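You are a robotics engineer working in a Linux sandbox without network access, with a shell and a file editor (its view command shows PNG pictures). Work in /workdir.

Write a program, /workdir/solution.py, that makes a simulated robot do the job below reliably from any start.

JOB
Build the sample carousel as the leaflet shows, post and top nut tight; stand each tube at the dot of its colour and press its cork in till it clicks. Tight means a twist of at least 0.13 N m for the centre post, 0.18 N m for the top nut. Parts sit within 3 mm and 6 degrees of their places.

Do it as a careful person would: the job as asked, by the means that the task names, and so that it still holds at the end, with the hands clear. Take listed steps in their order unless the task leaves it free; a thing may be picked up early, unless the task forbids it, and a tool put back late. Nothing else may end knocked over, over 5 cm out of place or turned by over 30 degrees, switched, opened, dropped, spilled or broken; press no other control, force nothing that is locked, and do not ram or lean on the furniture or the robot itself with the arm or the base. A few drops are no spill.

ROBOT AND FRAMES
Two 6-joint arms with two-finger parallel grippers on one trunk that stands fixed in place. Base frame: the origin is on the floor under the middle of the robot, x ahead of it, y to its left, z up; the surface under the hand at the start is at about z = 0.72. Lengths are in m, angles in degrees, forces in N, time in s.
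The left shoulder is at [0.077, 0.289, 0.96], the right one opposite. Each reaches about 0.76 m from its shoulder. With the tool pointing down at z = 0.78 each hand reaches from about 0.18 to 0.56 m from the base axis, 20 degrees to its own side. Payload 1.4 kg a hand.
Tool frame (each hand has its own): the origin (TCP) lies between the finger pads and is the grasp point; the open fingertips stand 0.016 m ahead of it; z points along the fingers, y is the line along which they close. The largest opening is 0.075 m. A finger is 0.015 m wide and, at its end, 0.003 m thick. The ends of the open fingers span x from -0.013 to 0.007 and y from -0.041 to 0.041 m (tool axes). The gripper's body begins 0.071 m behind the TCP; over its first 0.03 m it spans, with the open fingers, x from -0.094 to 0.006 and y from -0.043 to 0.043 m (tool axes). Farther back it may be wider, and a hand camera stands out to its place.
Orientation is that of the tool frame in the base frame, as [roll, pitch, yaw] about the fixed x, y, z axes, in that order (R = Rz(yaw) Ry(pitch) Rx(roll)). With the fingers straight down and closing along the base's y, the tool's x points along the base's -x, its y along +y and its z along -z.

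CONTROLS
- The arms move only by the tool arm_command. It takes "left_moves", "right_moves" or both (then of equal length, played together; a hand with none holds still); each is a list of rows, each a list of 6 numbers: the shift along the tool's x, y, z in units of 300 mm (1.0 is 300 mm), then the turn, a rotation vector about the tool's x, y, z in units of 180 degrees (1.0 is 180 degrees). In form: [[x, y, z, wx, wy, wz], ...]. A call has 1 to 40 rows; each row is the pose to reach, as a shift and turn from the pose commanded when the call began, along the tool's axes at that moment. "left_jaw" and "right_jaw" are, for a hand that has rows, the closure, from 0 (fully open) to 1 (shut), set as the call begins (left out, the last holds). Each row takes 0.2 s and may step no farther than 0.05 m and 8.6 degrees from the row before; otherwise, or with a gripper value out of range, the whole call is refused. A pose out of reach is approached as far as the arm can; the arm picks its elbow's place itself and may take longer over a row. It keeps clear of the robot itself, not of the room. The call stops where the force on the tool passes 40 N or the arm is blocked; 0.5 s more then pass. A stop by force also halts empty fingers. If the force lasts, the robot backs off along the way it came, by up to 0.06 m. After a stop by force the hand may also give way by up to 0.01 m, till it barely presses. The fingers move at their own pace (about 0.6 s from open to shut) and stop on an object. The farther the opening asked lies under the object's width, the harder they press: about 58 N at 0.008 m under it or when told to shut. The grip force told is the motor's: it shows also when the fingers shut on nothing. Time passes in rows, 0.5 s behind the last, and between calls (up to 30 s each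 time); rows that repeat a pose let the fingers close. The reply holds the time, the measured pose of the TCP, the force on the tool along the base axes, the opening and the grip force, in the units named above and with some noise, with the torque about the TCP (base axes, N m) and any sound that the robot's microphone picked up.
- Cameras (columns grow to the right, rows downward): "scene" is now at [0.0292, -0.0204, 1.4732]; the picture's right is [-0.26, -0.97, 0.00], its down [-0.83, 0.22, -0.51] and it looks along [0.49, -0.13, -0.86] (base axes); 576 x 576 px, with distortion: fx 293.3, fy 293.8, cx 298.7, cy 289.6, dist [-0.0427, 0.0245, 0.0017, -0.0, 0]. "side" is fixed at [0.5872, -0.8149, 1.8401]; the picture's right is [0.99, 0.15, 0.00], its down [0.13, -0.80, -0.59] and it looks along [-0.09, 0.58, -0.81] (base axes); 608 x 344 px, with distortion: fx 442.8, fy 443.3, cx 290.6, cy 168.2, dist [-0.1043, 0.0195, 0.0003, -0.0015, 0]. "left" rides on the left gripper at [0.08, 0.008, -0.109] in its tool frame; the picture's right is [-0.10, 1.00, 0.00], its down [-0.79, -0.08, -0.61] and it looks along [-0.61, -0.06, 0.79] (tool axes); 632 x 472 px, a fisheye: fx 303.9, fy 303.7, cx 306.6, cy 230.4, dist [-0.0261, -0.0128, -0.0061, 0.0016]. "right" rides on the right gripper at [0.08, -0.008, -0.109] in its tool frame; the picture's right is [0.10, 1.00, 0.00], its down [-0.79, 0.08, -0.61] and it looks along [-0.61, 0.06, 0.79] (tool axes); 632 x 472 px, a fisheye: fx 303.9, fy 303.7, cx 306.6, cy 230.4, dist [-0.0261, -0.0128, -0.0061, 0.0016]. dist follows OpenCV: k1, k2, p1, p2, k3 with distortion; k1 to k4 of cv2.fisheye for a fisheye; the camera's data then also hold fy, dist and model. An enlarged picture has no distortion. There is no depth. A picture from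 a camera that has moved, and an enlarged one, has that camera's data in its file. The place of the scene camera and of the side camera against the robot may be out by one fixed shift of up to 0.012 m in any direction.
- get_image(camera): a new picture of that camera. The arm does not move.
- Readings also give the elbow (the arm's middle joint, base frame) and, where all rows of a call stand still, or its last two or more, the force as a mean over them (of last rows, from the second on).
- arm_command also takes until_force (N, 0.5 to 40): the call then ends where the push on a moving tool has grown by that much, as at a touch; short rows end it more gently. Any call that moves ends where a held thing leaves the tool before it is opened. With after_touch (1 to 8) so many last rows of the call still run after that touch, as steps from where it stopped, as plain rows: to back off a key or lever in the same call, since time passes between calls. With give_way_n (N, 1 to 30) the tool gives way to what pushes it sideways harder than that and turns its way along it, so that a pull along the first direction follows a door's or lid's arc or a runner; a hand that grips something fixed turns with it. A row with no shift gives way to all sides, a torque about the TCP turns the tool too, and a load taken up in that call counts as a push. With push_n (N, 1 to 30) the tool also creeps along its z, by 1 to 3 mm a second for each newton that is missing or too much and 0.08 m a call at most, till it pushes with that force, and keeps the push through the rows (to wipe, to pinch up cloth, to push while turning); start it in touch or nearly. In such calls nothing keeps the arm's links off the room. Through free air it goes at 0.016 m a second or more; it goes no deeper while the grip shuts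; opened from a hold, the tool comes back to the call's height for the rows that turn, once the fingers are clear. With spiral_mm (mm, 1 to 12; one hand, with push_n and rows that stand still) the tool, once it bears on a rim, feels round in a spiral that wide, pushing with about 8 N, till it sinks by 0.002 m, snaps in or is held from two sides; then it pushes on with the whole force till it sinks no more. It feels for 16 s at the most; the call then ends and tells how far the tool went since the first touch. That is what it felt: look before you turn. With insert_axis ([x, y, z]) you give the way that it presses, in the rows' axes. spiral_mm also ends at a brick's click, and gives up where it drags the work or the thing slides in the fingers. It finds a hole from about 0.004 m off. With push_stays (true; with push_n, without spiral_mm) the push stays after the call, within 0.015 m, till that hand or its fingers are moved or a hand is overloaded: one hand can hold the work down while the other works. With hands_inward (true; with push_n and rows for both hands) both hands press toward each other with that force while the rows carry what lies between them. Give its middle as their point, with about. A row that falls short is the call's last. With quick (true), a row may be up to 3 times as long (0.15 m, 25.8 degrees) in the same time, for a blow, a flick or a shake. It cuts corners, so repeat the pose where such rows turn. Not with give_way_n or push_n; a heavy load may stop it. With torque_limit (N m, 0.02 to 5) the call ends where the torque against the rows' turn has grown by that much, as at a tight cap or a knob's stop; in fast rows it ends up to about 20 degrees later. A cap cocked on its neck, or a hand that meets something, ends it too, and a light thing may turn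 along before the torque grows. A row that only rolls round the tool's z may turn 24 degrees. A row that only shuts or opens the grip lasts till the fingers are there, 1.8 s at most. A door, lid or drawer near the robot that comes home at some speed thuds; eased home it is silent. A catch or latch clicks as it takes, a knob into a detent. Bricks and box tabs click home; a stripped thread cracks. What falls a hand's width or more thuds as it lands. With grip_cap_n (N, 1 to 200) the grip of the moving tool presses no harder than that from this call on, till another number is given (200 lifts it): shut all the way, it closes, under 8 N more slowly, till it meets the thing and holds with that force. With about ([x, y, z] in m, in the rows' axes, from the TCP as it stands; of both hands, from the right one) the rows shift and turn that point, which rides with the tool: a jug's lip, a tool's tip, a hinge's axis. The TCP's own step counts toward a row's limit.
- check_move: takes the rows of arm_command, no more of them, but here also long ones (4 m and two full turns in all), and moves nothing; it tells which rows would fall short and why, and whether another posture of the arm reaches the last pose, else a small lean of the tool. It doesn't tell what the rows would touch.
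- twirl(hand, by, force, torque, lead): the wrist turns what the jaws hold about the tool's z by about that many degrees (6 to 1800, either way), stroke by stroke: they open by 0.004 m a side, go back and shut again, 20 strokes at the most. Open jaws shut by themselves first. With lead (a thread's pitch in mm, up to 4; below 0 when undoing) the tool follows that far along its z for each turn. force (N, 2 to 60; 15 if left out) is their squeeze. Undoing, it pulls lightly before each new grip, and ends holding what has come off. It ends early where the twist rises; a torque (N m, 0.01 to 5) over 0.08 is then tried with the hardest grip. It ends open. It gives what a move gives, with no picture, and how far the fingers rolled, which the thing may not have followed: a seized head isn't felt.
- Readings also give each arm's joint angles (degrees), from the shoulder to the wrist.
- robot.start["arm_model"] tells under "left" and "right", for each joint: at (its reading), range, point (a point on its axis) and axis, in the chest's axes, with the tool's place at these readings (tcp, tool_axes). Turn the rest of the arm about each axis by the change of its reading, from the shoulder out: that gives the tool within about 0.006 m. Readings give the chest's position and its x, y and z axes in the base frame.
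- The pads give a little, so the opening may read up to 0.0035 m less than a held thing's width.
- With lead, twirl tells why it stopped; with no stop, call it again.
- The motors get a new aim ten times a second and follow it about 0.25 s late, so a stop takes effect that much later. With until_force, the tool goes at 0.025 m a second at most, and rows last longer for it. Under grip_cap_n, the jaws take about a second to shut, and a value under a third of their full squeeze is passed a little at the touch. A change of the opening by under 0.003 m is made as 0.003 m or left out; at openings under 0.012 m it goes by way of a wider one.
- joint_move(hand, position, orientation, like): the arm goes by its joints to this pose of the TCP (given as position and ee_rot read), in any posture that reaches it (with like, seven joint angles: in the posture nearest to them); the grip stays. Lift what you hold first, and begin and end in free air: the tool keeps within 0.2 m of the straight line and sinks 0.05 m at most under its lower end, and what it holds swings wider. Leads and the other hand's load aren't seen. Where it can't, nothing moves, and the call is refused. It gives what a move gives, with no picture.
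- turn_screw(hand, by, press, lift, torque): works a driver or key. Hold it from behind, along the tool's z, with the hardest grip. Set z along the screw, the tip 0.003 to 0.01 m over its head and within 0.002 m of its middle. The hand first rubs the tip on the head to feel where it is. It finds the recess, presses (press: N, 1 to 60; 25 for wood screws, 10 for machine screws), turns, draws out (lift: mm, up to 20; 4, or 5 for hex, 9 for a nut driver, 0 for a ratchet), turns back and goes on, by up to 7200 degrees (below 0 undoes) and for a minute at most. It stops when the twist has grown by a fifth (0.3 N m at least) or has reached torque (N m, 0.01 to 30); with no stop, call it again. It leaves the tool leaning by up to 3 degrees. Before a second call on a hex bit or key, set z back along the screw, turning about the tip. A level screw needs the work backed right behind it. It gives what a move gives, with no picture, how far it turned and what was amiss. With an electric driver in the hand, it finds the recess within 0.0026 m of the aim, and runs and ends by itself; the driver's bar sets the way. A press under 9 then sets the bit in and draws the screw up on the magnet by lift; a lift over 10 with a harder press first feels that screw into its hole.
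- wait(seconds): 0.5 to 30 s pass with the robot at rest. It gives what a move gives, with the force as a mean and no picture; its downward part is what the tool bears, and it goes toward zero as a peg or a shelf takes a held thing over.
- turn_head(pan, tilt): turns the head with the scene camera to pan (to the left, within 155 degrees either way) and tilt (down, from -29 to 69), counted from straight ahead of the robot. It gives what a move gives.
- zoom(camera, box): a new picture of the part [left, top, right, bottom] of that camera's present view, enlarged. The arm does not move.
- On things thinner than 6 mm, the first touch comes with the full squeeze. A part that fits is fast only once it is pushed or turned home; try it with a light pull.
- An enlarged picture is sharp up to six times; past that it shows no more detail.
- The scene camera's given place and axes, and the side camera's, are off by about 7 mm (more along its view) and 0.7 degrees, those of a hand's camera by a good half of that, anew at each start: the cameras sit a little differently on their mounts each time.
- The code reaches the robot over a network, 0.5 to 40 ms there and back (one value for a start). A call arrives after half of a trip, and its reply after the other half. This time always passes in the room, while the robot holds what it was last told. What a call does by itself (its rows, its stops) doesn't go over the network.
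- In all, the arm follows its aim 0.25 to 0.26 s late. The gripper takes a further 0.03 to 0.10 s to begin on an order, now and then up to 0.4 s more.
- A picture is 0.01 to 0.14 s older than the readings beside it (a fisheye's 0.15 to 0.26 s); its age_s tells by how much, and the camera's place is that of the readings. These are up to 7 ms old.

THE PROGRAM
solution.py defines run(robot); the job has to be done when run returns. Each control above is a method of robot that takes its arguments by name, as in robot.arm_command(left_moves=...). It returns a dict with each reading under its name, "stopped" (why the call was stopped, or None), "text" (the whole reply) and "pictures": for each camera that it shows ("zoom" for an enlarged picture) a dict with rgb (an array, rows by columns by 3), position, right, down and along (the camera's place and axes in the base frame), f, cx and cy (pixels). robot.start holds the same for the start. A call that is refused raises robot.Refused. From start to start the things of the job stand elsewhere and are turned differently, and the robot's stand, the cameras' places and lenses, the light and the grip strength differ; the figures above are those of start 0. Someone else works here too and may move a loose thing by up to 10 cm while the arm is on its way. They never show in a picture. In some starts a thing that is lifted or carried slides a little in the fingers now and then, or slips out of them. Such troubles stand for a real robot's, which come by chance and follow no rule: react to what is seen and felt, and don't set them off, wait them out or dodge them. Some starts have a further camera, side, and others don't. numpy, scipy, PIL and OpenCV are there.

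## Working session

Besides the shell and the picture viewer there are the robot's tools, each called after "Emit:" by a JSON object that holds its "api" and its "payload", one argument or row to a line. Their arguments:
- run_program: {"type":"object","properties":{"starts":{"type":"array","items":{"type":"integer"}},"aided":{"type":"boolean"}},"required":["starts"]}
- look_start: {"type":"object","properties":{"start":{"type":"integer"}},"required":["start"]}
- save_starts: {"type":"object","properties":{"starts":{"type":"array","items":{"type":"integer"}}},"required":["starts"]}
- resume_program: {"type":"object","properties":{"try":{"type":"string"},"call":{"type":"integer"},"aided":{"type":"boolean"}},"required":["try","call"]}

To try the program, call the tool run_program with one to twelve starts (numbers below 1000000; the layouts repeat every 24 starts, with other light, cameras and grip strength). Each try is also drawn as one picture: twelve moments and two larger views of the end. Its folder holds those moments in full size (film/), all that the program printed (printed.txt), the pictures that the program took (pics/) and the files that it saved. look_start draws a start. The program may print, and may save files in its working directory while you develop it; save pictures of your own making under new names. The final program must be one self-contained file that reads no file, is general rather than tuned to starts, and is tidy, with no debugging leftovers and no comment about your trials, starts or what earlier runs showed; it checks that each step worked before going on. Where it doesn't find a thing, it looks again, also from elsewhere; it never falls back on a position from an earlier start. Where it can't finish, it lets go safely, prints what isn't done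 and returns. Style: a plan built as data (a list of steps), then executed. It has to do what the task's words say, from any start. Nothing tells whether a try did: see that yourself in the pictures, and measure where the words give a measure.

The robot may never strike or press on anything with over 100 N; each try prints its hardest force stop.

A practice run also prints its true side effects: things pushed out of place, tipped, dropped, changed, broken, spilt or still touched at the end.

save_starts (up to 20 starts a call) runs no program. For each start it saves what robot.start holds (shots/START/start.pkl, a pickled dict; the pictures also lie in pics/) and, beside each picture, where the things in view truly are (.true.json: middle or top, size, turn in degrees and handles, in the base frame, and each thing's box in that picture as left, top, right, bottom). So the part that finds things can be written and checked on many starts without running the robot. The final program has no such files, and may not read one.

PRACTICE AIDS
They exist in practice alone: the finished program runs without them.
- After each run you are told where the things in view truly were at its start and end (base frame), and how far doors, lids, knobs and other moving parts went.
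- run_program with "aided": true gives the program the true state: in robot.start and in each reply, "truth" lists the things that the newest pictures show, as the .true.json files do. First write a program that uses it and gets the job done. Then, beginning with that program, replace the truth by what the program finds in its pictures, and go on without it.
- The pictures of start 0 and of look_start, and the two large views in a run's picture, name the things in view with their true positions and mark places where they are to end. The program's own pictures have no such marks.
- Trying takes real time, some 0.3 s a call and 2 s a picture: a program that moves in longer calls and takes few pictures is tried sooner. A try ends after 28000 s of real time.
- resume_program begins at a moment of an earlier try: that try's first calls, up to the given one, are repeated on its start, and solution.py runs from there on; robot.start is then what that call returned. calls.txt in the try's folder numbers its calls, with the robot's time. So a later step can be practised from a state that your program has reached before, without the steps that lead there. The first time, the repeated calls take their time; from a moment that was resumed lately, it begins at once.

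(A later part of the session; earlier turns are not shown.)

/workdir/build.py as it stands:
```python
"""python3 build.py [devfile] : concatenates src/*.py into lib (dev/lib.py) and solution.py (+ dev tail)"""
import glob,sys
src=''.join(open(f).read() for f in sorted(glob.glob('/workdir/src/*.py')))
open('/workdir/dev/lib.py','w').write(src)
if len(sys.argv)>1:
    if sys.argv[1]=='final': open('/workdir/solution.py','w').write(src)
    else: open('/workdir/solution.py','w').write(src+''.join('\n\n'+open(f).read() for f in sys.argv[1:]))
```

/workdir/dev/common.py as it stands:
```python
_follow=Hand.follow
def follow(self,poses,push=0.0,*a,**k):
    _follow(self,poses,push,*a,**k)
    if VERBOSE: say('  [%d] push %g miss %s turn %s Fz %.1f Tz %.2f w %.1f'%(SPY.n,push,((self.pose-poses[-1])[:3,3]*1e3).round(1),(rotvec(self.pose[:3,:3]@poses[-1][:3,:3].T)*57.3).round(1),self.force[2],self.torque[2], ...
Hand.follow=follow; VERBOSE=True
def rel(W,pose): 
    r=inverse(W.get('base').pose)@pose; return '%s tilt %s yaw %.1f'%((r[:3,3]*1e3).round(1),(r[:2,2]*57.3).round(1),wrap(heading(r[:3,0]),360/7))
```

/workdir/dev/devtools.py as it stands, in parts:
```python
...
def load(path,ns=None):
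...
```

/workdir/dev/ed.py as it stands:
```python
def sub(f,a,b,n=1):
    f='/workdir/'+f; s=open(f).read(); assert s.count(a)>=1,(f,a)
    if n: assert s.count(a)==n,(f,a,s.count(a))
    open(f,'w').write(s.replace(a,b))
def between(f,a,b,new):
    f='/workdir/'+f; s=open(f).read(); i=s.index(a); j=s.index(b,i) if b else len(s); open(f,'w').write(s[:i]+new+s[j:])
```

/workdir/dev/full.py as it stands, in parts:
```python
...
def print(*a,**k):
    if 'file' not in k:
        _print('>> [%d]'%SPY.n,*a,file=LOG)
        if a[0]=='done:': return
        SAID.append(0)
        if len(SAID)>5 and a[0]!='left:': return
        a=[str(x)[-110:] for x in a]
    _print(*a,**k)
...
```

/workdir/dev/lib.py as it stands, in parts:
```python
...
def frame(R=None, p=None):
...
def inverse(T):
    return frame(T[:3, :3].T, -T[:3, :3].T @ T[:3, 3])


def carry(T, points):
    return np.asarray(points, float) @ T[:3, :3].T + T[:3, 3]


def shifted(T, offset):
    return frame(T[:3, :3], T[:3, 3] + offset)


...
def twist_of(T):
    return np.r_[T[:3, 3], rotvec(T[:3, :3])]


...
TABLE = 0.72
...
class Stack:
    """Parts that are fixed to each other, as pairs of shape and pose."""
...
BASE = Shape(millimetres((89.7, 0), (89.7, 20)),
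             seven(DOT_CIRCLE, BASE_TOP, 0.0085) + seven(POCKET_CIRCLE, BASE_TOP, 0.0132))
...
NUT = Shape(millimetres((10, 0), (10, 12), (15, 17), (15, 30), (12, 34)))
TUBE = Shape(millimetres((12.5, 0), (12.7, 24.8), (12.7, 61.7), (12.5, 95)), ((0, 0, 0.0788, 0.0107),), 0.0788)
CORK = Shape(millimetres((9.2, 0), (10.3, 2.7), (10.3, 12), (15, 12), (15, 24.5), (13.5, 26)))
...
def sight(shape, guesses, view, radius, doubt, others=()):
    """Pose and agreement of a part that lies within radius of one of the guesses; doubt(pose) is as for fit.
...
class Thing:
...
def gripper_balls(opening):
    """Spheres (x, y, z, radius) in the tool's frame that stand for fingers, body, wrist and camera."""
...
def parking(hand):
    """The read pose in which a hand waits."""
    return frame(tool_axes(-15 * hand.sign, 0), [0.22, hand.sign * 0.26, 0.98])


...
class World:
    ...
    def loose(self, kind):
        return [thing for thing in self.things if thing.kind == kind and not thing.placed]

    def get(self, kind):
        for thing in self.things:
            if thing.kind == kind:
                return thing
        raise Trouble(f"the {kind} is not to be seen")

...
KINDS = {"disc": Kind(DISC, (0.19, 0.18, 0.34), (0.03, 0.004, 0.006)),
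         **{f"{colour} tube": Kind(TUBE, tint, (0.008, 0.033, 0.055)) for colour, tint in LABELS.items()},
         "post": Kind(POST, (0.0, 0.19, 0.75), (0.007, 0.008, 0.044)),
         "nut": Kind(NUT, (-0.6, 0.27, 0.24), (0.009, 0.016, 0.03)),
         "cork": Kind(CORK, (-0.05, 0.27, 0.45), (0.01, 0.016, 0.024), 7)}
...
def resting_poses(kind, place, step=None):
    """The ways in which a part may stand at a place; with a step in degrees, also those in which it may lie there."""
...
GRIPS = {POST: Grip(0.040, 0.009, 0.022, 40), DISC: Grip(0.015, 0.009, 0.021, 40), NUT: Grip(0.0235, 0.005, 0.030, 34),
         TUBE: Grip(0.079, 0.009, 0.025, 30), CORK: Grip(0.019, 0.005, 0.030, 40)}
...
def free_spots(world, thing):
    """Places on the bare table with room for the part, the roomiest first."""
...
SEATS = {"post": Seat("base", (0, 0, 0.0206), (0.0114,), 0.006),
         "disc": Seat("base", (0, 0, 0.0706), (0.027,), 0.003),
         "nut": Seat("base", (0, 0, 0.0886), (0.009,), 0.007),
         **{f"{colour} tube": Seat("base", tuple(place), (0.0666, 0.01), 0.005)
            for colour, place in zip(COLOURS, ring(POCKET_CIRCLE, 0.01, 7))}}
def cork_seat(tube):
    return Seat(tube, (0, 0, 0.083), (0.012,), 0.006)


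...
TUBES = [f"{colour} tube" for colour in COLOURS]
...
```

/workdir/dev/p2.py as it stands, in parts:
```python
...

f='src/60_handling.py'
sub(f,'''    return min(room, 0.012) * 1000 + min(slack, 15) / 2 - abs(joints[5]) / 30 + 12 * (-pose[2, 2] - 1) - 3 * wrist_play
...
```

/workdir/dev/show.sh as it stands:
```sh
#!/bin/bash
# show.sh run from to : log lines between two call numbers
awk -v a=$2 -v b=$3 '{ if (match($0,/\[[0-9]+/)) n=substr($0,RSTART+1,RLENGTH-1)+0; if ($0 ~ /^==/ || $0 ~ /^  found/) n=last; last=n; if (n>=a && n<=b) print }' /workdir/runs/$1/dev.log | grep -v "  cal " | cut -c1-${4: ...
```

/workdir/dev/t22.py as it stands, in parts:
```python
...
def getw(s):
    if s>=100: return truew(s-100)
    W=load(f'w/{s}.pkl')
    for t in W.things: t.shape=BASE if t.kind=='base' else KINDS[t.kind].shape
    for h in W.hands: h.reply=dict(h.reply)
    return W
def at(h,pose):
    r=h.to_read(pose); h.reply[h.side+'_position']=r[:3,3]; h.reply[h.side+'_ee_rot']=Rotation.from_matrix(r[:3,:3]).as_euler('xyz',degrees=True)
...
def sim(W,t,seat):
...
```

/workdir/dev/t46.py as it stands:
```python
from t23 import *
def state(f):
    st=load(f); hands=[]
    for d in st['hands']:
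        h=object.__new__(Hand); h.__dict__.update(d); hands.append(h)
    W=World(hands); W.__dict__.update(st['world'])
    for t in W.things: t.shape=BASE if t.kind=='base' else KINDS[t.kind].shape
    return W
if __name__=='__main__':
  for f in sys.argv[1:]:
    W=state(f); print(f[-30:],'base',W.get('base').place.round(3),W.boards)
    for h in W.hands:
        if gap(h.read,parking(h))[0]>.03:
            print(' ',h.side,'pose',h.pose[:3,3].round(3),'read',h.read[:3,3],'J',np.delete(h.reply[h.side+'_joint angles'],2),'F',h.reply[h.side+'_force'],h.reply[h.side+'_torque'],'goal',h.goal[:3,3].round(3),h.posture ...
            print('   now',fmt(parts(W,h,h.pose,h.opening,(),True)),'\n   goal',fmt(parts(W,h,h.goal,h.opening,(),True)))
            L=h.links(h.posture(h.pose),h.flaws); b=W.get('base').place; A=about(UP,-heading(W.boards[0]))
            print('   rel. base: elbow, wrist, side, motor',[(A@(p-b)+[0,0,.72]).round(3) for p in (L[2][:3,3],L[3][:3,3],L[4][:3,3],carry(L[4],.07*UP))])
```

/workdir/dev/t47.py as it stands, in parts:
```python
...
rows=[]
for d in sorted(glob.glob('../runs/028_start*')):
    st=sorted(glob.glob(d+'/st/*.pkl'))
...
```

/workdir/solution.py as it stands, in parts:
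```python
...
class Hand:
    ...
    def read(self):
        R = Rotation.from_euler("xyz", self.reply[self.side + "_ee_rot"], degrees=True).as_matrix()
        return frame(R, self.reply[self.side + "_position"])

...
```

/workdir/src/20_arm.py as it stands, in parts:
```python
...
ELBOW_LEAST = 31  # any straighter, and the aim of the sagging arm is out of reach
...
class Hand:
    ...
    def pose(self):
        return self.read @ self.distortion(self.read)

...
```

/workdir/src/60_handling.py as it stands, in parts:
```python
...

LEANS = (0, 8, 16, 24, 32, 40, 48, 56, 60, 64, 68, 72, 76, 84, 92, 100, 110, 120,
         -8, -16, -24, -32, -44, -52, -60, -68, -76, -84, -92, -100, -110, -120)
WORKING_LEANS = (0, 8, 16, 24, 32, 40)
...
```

View /tmp/m.png

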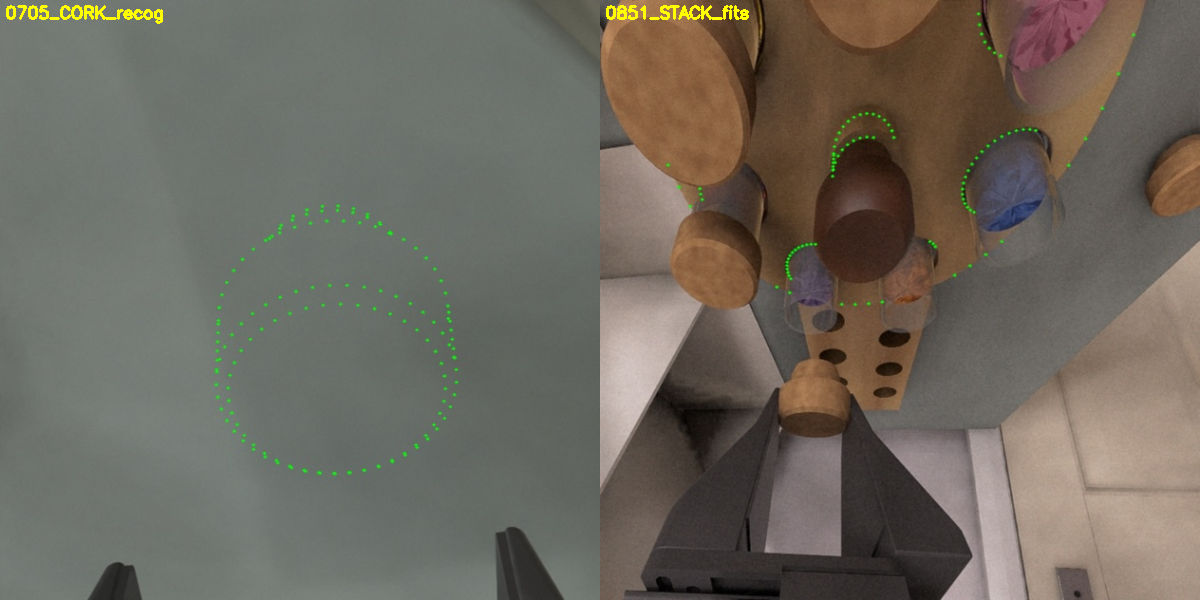

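```bash
cd /workdir/dev; cat > t48.py <<'EOF'
from t46 import *
import glob,re,lib
rows=[]
fs=[f for d in sorted(glob.glob('../runs/028_start*')) for f in sorted(glob.glob(d+'/sg/*STACK*'))]
for f in fs[int(sys.argv[1])::2]:
    d=load(f)
    if len(d['guesses'])>1 or d['share']>0.62: continue
    ot=d['others']; 
    for o in ot: o.shape=BASE if o.kind=='base' else KINDS[o.kind].shape
    g=d['guesses'][0]; ex=[o for o in ot if o.placed and o.shape in (NUT,CORK)]
    st=Stack(list(d['shape'].parts)+[(o.shape,inverse(g)@o.pose) for o in ex]); rest=[o for o in ot if o not in ex]
    p,s=sight(st,[g],d['view'],d['radius'],lambda _:d['doubt'],rest)
    # wrong place check
    ws=[sight(st,[shifted(g,o)],d['view'],d['radius'],lambda _:d['doubt'],rest)[1] for o in ([.03,0,0],[0,-.03,0])]
    print(f[-32:-15],len(ex),'%.2f -> %.2f'%(d['share'],s),(twist_of(inverse(d['pose'])@p)*np.repeat([1e3,57.3],3)).round(1),'wrong %.2f'%max(ws))
EOF
(python3 t48.py 0 > /tmp/a1.txt & python3 t48.py 1 > /tmp/a2.txt; wait); cat /tmp/a1.txt /tmp/a2.txt | sort -k3 -n | head -70; cat /tmp/a1.txt /tmp/a2.txt | wc -l
```

```text
8_start78/sg/0440 1 0.51 -> 0.54 [-0.   0.  -0.2 -0.1  0.   0.2] wrong -0.00
8_start79/sg/0823 5 0.52 -> 0.37 [ 0.4  0.3 -0.6 -0.2 -0.1  0. ] wrong 0.01
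8_start80/sg/0870 5 0.54 -> 0.49 [-0.8  0.1  0.5  0.5 -0.2 -0.7] wrong -0.00
8_start74/sg/0935 6 0.55 -> 0.56 [ 0.1 -0.3  0.3 -0.4  0.   0.2] wrong 0.03
8_start80/sg/0671 1 0.55 -> 0.66 [-1.1 -1.  -1.6  0.2  0.2 -0.5] wrong 0.05
8_start73/sg/0786 2 0.56 -> 0.57 [-0.3  0.1 -0.   0.   0.4 -0. ] wrong 0.02
8_start76/sg/0950 5 0.56 -> 0.58 [-0.1  0.6  0.6  0.1  0.2 -0.2] wrong 0.03
8_start79/sg/0680 1 0.56 -> 0.54 [-0.1  0.1 -0.   0.1  0.1  0. ] wrong 0.02
8_start82/sg/0673 1 0.56 -> 0.59 [ 0.3 -0.1  0.1 -0.1 -0.2  0. ] wrong 0.05
8_start76/sg/0783 1 0.57 -> 0.63 [-0.2 -0.2 -0.2 -0.3  0.3 -0.1] wrong 0.06
8_start76/sg/0939 5 0.57 -> 0.60 [-1.  -0.4 -0.5  0.2 -0.2 -0. ] wrong -0.02
8_start76/sg/0982 6 0.57 -> 0.53 [ 0.7 -0.3 -0.4 -0.   0.  -0.1] wrong 0.02
8_start80/sg/0876 5 0.58 -> 0.43 [-0.4 -0.4  0.1 -0.5  0.1  0.8] wrong 0.02
8_start73/sg/0815 3 0.59 -> 0.49 [ 0.3 -0.   0.3  0.1 -0.   0. ] wrong 0.04
8_start78/sg/0563 1 0.59 -> 0.58 [-0.  -0.  -0.  -0.   0.1  0. ] wrong 0.02
8_start74/sg/0906 5 0.60 -> 0.60 [0.  0.1 0.5 0.1 0.2 0.1] wrong 0.02
8_start80/sg/0690 1 0.60 -> 0.57 [ 0.1  0.   0.3  0.  -0.  -0.1] wrong 0.06
8_start82/sg/0660 1 0.60 -> 0.63 [-0.6 -0.3 -0.6 -0.   0.2 -0.1] wrong 0.06
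8_start82/sg/0668 1 0.60 -> 0.45 [ 0.  -0.   0.1 -0.   0.   0. ] wrong 0.06
8_start82/sg/0843 4 0.60 -> 0.35 [-0.  -0.  -0.  -0.1  0.1  0. ] wrong 0.04
8_start82/sg/0939 5 0.60 -> 0.41 [ 0.6  0.7 -0.1 -0.3  0.1  0.4] wrong 0.05
8_start72/sg/0776 1 0.61 -> 0.56 [-0.2 -0.2 -0.3 -0.2  0.4  0.3] wrong 0.03
8_start72/sg/0911 5 0.61 -> 0.50 [ 0.1  0.1  0.3  0.3 -0.  -0.2] wrong 0.01
8_start72/sg/0939 6 0.61 -> 0.47 [-0.3  0.   0.5 -0.1  0.4 -0.4] wrong -0.00
8_start73/sg/0653 1 0.61 -> 0.50 [-0.1 -0.1  0.  -0.1  0.2 -0. ] wrong 0.07
8_start73/sg/0821 3 0.61 -> 0.49 [ 0.4 -0.   0.7  0.   0.  -0.2] wrong 0.03
8_start82/sg/0725 1 0.62 -> 0.51 [-0.7 -0.1  0.   0.3 -0.  -0.2] wrong 0.10
27
```

```bash
cd /workdir; grep -H "left the tool\|slipped" runs/0*/dev.log | grep ">>" | cut -c1-200; python3 - <<'EOF'
import re,glob,numpy as np
for f in sorted(glob.glob('runs/02[4-8]*/dev.log')):
    n=0
    for l in open(f):
        m=re.match(r'  \[(\d+)\] fit (\w+)_load (\S+) at \[(.*?)\] moved \[(.*?)\]',l)
        if m:
            n+=1; t=np.array(m.group(5).split(),float)
            if np.linalg.norm(t[:3])>4.5 or np.linalg.norm(t[3:])>3.5: print(f[5:16],n,l.strip()[:110])
    print(f[5:16],n,'looks')
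EOF
```

```text
runs/028_start76/dev.log:>> [99] trouble with 'stand the post on the base's stud': the post has slipped out of the fingers
runs/028_start76/dev.log:>> [164] trouble with 'stand the post on the base's stud': the post has slipped out of the fingers
runs/028_start83/dev.log:>> [595] trouble with 'stand the blue tube at its dot': the left hand: stopped in row 5 (left hand): the held thing left the tool; the commanded pose is now the measured one
024_start24 18 looks
024_start27 14 looks
024_start33 2 looks
024_start39 9 [505] fit TUBE_load 0.67 at [ 514.4 -315.5  757. ] moved [ -7.5 -11.4   1.2  -8.1   5.4   0. ]
024_start39 11 looks
025_start25 43 looks
025_start26 4 looks
025_start29 4 looks
025_start48 21 [599] fit TUBE_load 0.59 at [657.7  53.3 763.4] moved [ 0.4 -0.2  5.2 -0.1 -1.8 -0. ]
025_start48 62 looks
025_start51 12 looks
025_start57 27 [766] fit CORK_load 0.85 at [ 186.2 -100.9  758.8] moved [-2.6 -1.1  0.  -3.6  4.3  0. ]
025_start57 47 looks
026_start29 0 looks
027_start51 0 looks
028_start72 50 looks
028_start73 43 looks
028_start74 15 [598] fit TUBE_load 0.62 at [485.3 -98.3 822.2] moved [-7.7 -8.   0.8 -5.7  5.4  0. ]
028_start74 41 looks
028_start75 4 looks
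028_start76 1 [145] fit POST_load 0.61 at [ 361.6 -151.8  762.4] moved [ 2.8 -1.1 -5.4  0.9 10.7 -0.1]
028_start76 47 looks
028_start77 0 looks
028_start78 38 looks
028_start79 38 looks
028_start80 44 looks
028_start81 0 looks
028_start82 15 [586] fit TUBE_load 0.49 at [593.4 199.1 764.9] moved [ 5.8 -2.3  1.5 -1.2 -4.3 -0. ]
028_start82 42 looks
028_start83 5 [140] fit POST_load 0.67 at [380.4  52.4 748.5] moved [ -0.9  -0.4 -13.    1.2  -0.7  -0. ]
028_start83 20 looks
```

```bash
cd /workdir; bash dev/show.sh 028_start76 84 100 150;  bash dev/show.sh 028_start76 136 165 150; bash dev/show.sh 028_start76 224 237 150
```

```text
>> [85] done: find the parts
== make und the base: call 85, t 100, real 270, cpu 28
>> [85] done: make room around the base
== stand base's stud: call 85, t 100, real 281, cpu 31
 [85] examine 
  [87] moved right to [ 295 -195  930] off 2.2 mm 0.2 deg F [1. 1. 1.] w 75.1 cpu 0.0
  [88] fit POST_recog 0.60 at [ 370.7 -144.   731.3] moved [-0.3  0.8 -0.6  0.4 -0.   0. ]
 [88] pick post at [ 371 -144  731] axis [ 0.04 -1.   -0.  ]: right lean -92 az 190 mark 9
  [90] moved right to [ 371 -184  807] off 3.2 mm 0.4 deg F [ 0. -0.  1.] w 32.8 cpu 0.1
  [91] fit POST_recog 0.70 at [ 370.2 -144.7  730.7] moved [ 0.3 -0.5  0.6 -0.2 -0.   0. ]
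  [92] push 0 miss [-1.3 -1.1 -0.7] turn [0.  0.  0.2] Fz 1.5 Tz -0.01 w 32.8
  [93] push 0 miss [-1.7 -0.3 -1.1] turn [-0.1  0.3 -0.1] Fz 0.3 Tz -0.01 w 32.8
  [94] push 0 miss [1.3 1.3 0.1] turn [ 0.   0.1 -0.2] Fz 0.8 Tz 0.00 w 32.8
  [95] push 0 miss [ 0.8 -0.1 -0.9] turn [ 0.  -0.   0.2] Fz -0.7 Tz -0.04 w 32.8
  [96] closed w 21.2 g 34
  [97 arm_command] !! {'stopped': 'stopped in row 4 (right hand): the held thing left the tool; the commanded pose is now the measured one', 'stopped 
== trouble: call 99, t 157, real 357, cpu 46
>> [99] trouble with 'stand the post on the base's stud': the post has slipped out of the fingers
 [99] withdraw left 0.0751
 [99] withdraw right 0.0000
  [136] fit POST_recog 0.60 at [ 366.5 -153.4  731.3] moved [-0.3  0.3  0.3 -0.7 -0.   0. ]
 [136] pick post at [ 367 -153  731] axis [-0.01 -1.   -0.  ]: right lean -110 az 179 mark 11
  [138] moved right to [ 366 -190  806] off 2.1 mm 0.6 deg F [ 0. -0.  0.] w 32.9 cpu 0.2
  [139] fit POST_recog 0.52 at [ 364.5 -154.2  731.2] moved [-0.3 -2.   0.8 -0.2 -0.  -0. ]
  [140] push 0 miss [-0.6 -1.1 -0.9] turn [-0.1  0.4 -0. ] Fz 1.8 Tz -0.07 w 32.9
  [141] push 0 miss [-0.4 -0.3 -0.3] turn [ 0.   0.2 -0.2] Fz 0.4 Tz -0.05 w 32.9
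  [142] closed w 21.2 g 34
  [143] push 0 miss [-1.5 -1.5 -5.6] turn [0.  0.2 0. ] Fz -4.0 Tz -0.01 w 21.2
  [145] fit POST_load 0.61 at [ 361.6 -151.8  762.4] moved [ 2.8 -1.1 -5.4  0.9 10.7 -0.1]
 [145] put_down at [ 388 -138  731] axis [-0.87 -0.5   0.  ] az 190
  [147] moved right to [ 353 -155  779] off 6.1 mm 1.5 deg F [-2. -1. -1.] w 21.2 cpu 0.1
  [148] fit POST_load 0.52 at [ 392.8 -133.9  762.2] moved [ 0.7 -0.1 -0.1 -0.  -0.2 -0. ]
  [149] push 0 miss [-0.8  0.1  1.4] turn [ 0.1 -0.1 -0.1] Fz 1.3 Tz 0.00 w 21.2
  [150] push 4.5 miss [ 2.4  2.1 -3.1] turn [ 0.4 -0.6 -0.1] Fz 3.8 Tz 0.02 w 21.2
  [151] push 1 miss [2.1 1.3 0.7] turn [ 0.3 -0.7  0.1] Fz 1.2 Tz -0.03 w 21.2
 [151] let_go 
  [153] push 0 miss [-3.3 -3.4 -3.2] turn [-1.   1.5  0.3] Fz -1.5 Tz 0.01 w 33.3
 [153] pick post at [ 390 -136  731] axis [-0.87 -0.5   0.  ]: right lean -52 az 169 mark 6
  [155] moved right to [ 351 -159  805] off 5.4 mm 0.8 deg F [-0.  1.  1.] w 33.3 cpu 0.2
  [156] fit POST_recog 0.64 at [ 385.6 -134.1  729.3] moved [ 0.9 -4.6  2.9 -1.   0.  -0. ]
  [157] push 0 miss [-0.7 -0.7  0. ] turn [-0.1 -0.  -0. ] Fz 3.1 Tz 0.03 w 33.3
  [158] push 0 miss [-1.3 -1.3 -1.3] turn [-0.2  0.2 -0.1] Fz 0.4 Tz 0.00 w 33.3
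  [159] push 0 miss [-1.2 -0.  -1. ] turn [0.2 0.3 0.3] Fz 0.7 Tz -0.03 w 33.3
  [160] push 0 miss [1.1 0.6 0.1] turn [ 0.  -0.2 -0. ] Fz -0.9 Tz 0.06 w 33.3
  [161] closed w 21.1 g 38
  [162 arm_command] !! {'stopped': 'stopped in row 4 (right hand): the held thing left the tool; the commanded pose is now the measured one', 'stopped
== trouble: call 164, t 298, real 581, cpu 99
>> [164] trouble with 'stand the post on the base's stud': the post has slipped out of the fingers
 [164] withdraw left 0.0751
 [164] withdraw right 0.0000
  [224] push 0 miss [-0.8 -1.1 -4.8] turn [-0.   0.3 -0.1] Fz -0.2 Tz -0.07 w 33.1
 [224] pick post at [ 375 -176  731] axis [-0.5   0.87  0.  ]: left lean -52 az 179 mark 8
  [226] moved right to [ 219 -265  980] off 1.0 mm 0.9 deg F [0. 0. 0.] w 33.1 cpu 0.1
  [228] moved left to [ 353 -136  805] off 3.3 mm 0.4 deg F [-0.  1.  0.] w 33.1 cpu 0.0
  [229] fit POST_recog 0.65 at [ 375.4 -178.   731.1] moved [-0.2  1.2 -1.8  0.6  0.1 -0. ]
  [230] push 0 miss [ 0.1 -0.9  0.7] turn [ 0.1  0.  -0.1] Fz 0.4 Tz -0.01 w 33.1
  [231] push 0 miss [ 0.9 -0.7  0.9] turn [ 0.1 -0.1  0.1] Fz 0.2 Tz 0.03 w 33.1
  [232] closed w 20.9 g 34
  [233] push 0 miss [ -7.    9.1 -15.7] turn [ 2.   1.5 -0. ] Fz -2.1 Tz 0.00 w 20.9
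  [234] push 0 miss [-1.9  1.7 -2. ] turn [0.7 0.4 0.1] Fz -2.2 Tz -0.02 w 20.9
  [236] fit POST_load 0.71 at [ 373.9 -175.1  767.7] moved [ 1.  -1.1  1.1  0.2  0.5 -0. ]
 [236] put_down at [313  54 720] axis [0. 0. 1.] az 70
```

```bash
cd /workdir/dev; cat > t49.py <<'EOF'
"""a fallen part: can the planner get it home?"""
from t22 import *
kind=sys.argv[1].replace('_',' '); rng=np.random.default_rng(1)
for s in map(int,sys.argv[2:]):
    W=getw(s); t0=time.time()
    for h in W.hands: at(h,parking(h))
    for k in ['post','disc','nut']+TUBES:
        if k==kind: break
        t=W.get(k); t.pose=SEATS[k].pose(W); t.placed=True
    out=[]
    for rep in range(3):
        c=W.loose(kind); t=c[rng.integers(len(c))]; P0=t.pose
        spot=t.place if t.shape is not TUBE else free_spots(W,t)[rep*2]
        P=resting_poses(KINDS[kind],spot,10); t.pose=P[1+rng.integers(36)]
        seat=cork_seat(TUBES[rng.integers(7)]) if kind=='cork' else SEATS[kind]
        out.append(sim(W,t,seat)); t.pose=P0; t.placed=False
        for h in W.hands: h.load=None; at(h,parking(h))
    print(s,' | '.join(out),'%.0fs'%(time.time()-t0),flush=True)
EOF
(timeout 500 python3 t49.py cork 100 101 102 103 > /tmp/a1.txt 2>&1 & timeout 500 python3 t49.py red_tube 100 101 102 103 > /tmp/a2.txt 2>&1; wait); cat /tmp/a1.txt /tmp/a2.txt
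```

```text
100 FAIL | FAIL | FAIL 107s
101 FAIL | FAIL | FAIL 149s
102 FAIL | FAIL | FAIL 106s
103 FAIL | FAIL | FAIL 94s
100 r-110:11~r56:10>r16:15 | r-100:6~r64:9>r16:15 | r-68:9>r16:15 20s
101 r110:13~r64:10>l32:10 | r100:15~r64:10>l32:10 | r100:15~r64:10>l32:10 20s
102 r110:9~r56:11>r24:14 | r110:9~r56:11>r24:14 | r92:11~r56:11>r24:14 14s
103 r68:9>r24:14 | r110:13~r64:10>r24:14 | r-52:12>r24:14 10s
```

```bash
cd /workdir/dev; cat > t50.py <<'EOF'
from t23 import *
W=getw(101)
for h in W.hands: at(h,parking(h))
W.things=[t for t in W.things if t.kind=='base']; W.clutter=np.zeros((0,4))
for k in ('cork','nut'):
  t=Thing(k,KINDS[k].shape,np.eye(4)); g=GRIPS[t.shape]
  for name,P in (('stand',frame(p=[.3,.1,.72])),('lie',resting_poses(KINDS[k],np.array([.3,.1]),10)[1])):
    out=[]
    for lean in range(-140,141,4):
        T=g.pose(P,0,lean); T2=g.pose(P,180,lean)
        best=-1
        for Q in (T,T2):
            B=gripper_balls(g.opening); best=max(best,(carry(Q,B[:,:3])[:,2]-B[:,3]-TABLE).min())
        if best>-.004: out.append('%d:%.0f'%(lean,best*1e3))
    print(k,name,' '.join(out))
EOF
python3 t50.py
```

```text
cork stand -44:-4 -40:4 -36:8 -32:8 -28:8 -24:8 -20:8 -16:8 -12:8 -8:8 -4:8 0:8 4:8 8:8 12:7 16:7 20:7 24:7 28:7 32:8 36:8 40:8 44:8 48:9 52:5
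cork lie -132:-4 -128:3 -124:4 -120:4 -116:4 -112:4 -108:4 -104:4 -100:4 -96:4 -92:4 -88:4 -84:4 -80:3 -76:3 -72:3 -68:3 -64:3 -60:3 -56:4 -52:4 -48:4 -44:4 -40:5 48:-4 52:3 56:4 60:4 64:4 68:4 72:4 76:4 80:4 84:4 88:4 92:4 96:4 100:3 104:3 108:3 112:3 116:3 120:3 124:4 128:4 132:4 136:4 140:5
nut stand -44:1 -40:8 -36:13 -32:12 -28:12 -24:12 -20:12 -16:12 -12:12 -8:12 -4:12 0:12 4:12 8:12 12:12 16:12 20:12 24:12 28:12 32:12 36:12 40:12 44:13 48:13 52:9 56:-1
nut lie -132:-4 -128:3 -124:4 -120:4 -116:4 -112:4 -108:4 -104:4 -100:4 -96:4 -92:4 -88:4 -84:4 -80:3 -76:3 -72:3 -68:3 -64:3 -60:3 -56:4 -52:4 -48:4 -44:4 -40:5 48:-4 52:3 56:4 60:4 64:4 68:4 72:4 76:4 80:4 84:4 88:4 92:4 96:4 100:3 104:3 108:3 112:3 116:3 120:3 124:4 128:4 132:4 136:4 140:5
```

```bash
cd /workdir; python3 - <<'EOF'
import sys; sys.path.insert(0,'/workdir/dev')
from ed import *
sub('src/60_handling.py','''LEANS = (0, 8, 16, 24, 32, 40, 48, 56, 60, 64, 68, 72, 76, 84, 92, 100, 110, 120,
         -8, -16, -24, -32, -44, -52,''','''LEANS = (0, 8, 16, 24, 32, 40, 48, 52, 56, 60, 64, 68, 72, 76, 84, 92, 100, 110, 120,
         -8, -16, -24, -32, -40, -44, -52,''')
EOF
python3 build.py; cd dev; (timeout 550 python3 t49.py cork 100 101 102 103 > /tmp/a1.txt 2>&1 & timeout 550 python3 t49.py nut 100 101 102 103 > /tmp/a2.txt 2>&1; wait); cat /tmp/a1.txt /tmp/a2.txt
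```

```text
100 l-60:7~l-40:9>r24:14 | r110:7~r52:9>r16:15 | r110:7~r52:9>r16:15 58s
101 l92:8~r52:9>l32:13 | l92:8~r52:9>l32:13 | l-52:8~l-40:10>l32:13 90s
102 l64:8~l-40:9>l24:13 | r-92:9~r52:8>r32:13 | r72:8~r52:8>r32:13 52s
103 r100:8~r52:10>r16:14 | l-52:6~l-40:7>l16:14 | l-40:6>r16:14 60s
100 r-40:10>r8:15 | r-40:10>r8:15 | r-100:9~r52:9>r8:18 21s
101 r110:11~l-40:10>r24:15 | r100:13~l-40:10>r24:15 | r100:13~l-40:10>r24:15 50s
102 r-84:8~r52:8>r24:18 | r100:8~r52:8>r24:18 | r100:8~r52:8>r24:18 54s
103 l-44:4>NOWAYl16:15 | r56:5>l24:18 | r-40:10>r16:15 21s
```

```bash
cd /workdir
python3 build.py dev/harness.py dev/common.py dev/full.py; python3 -c "import ast;ast.parse(open('solution.py').read())"
```

```text
(no output)
```

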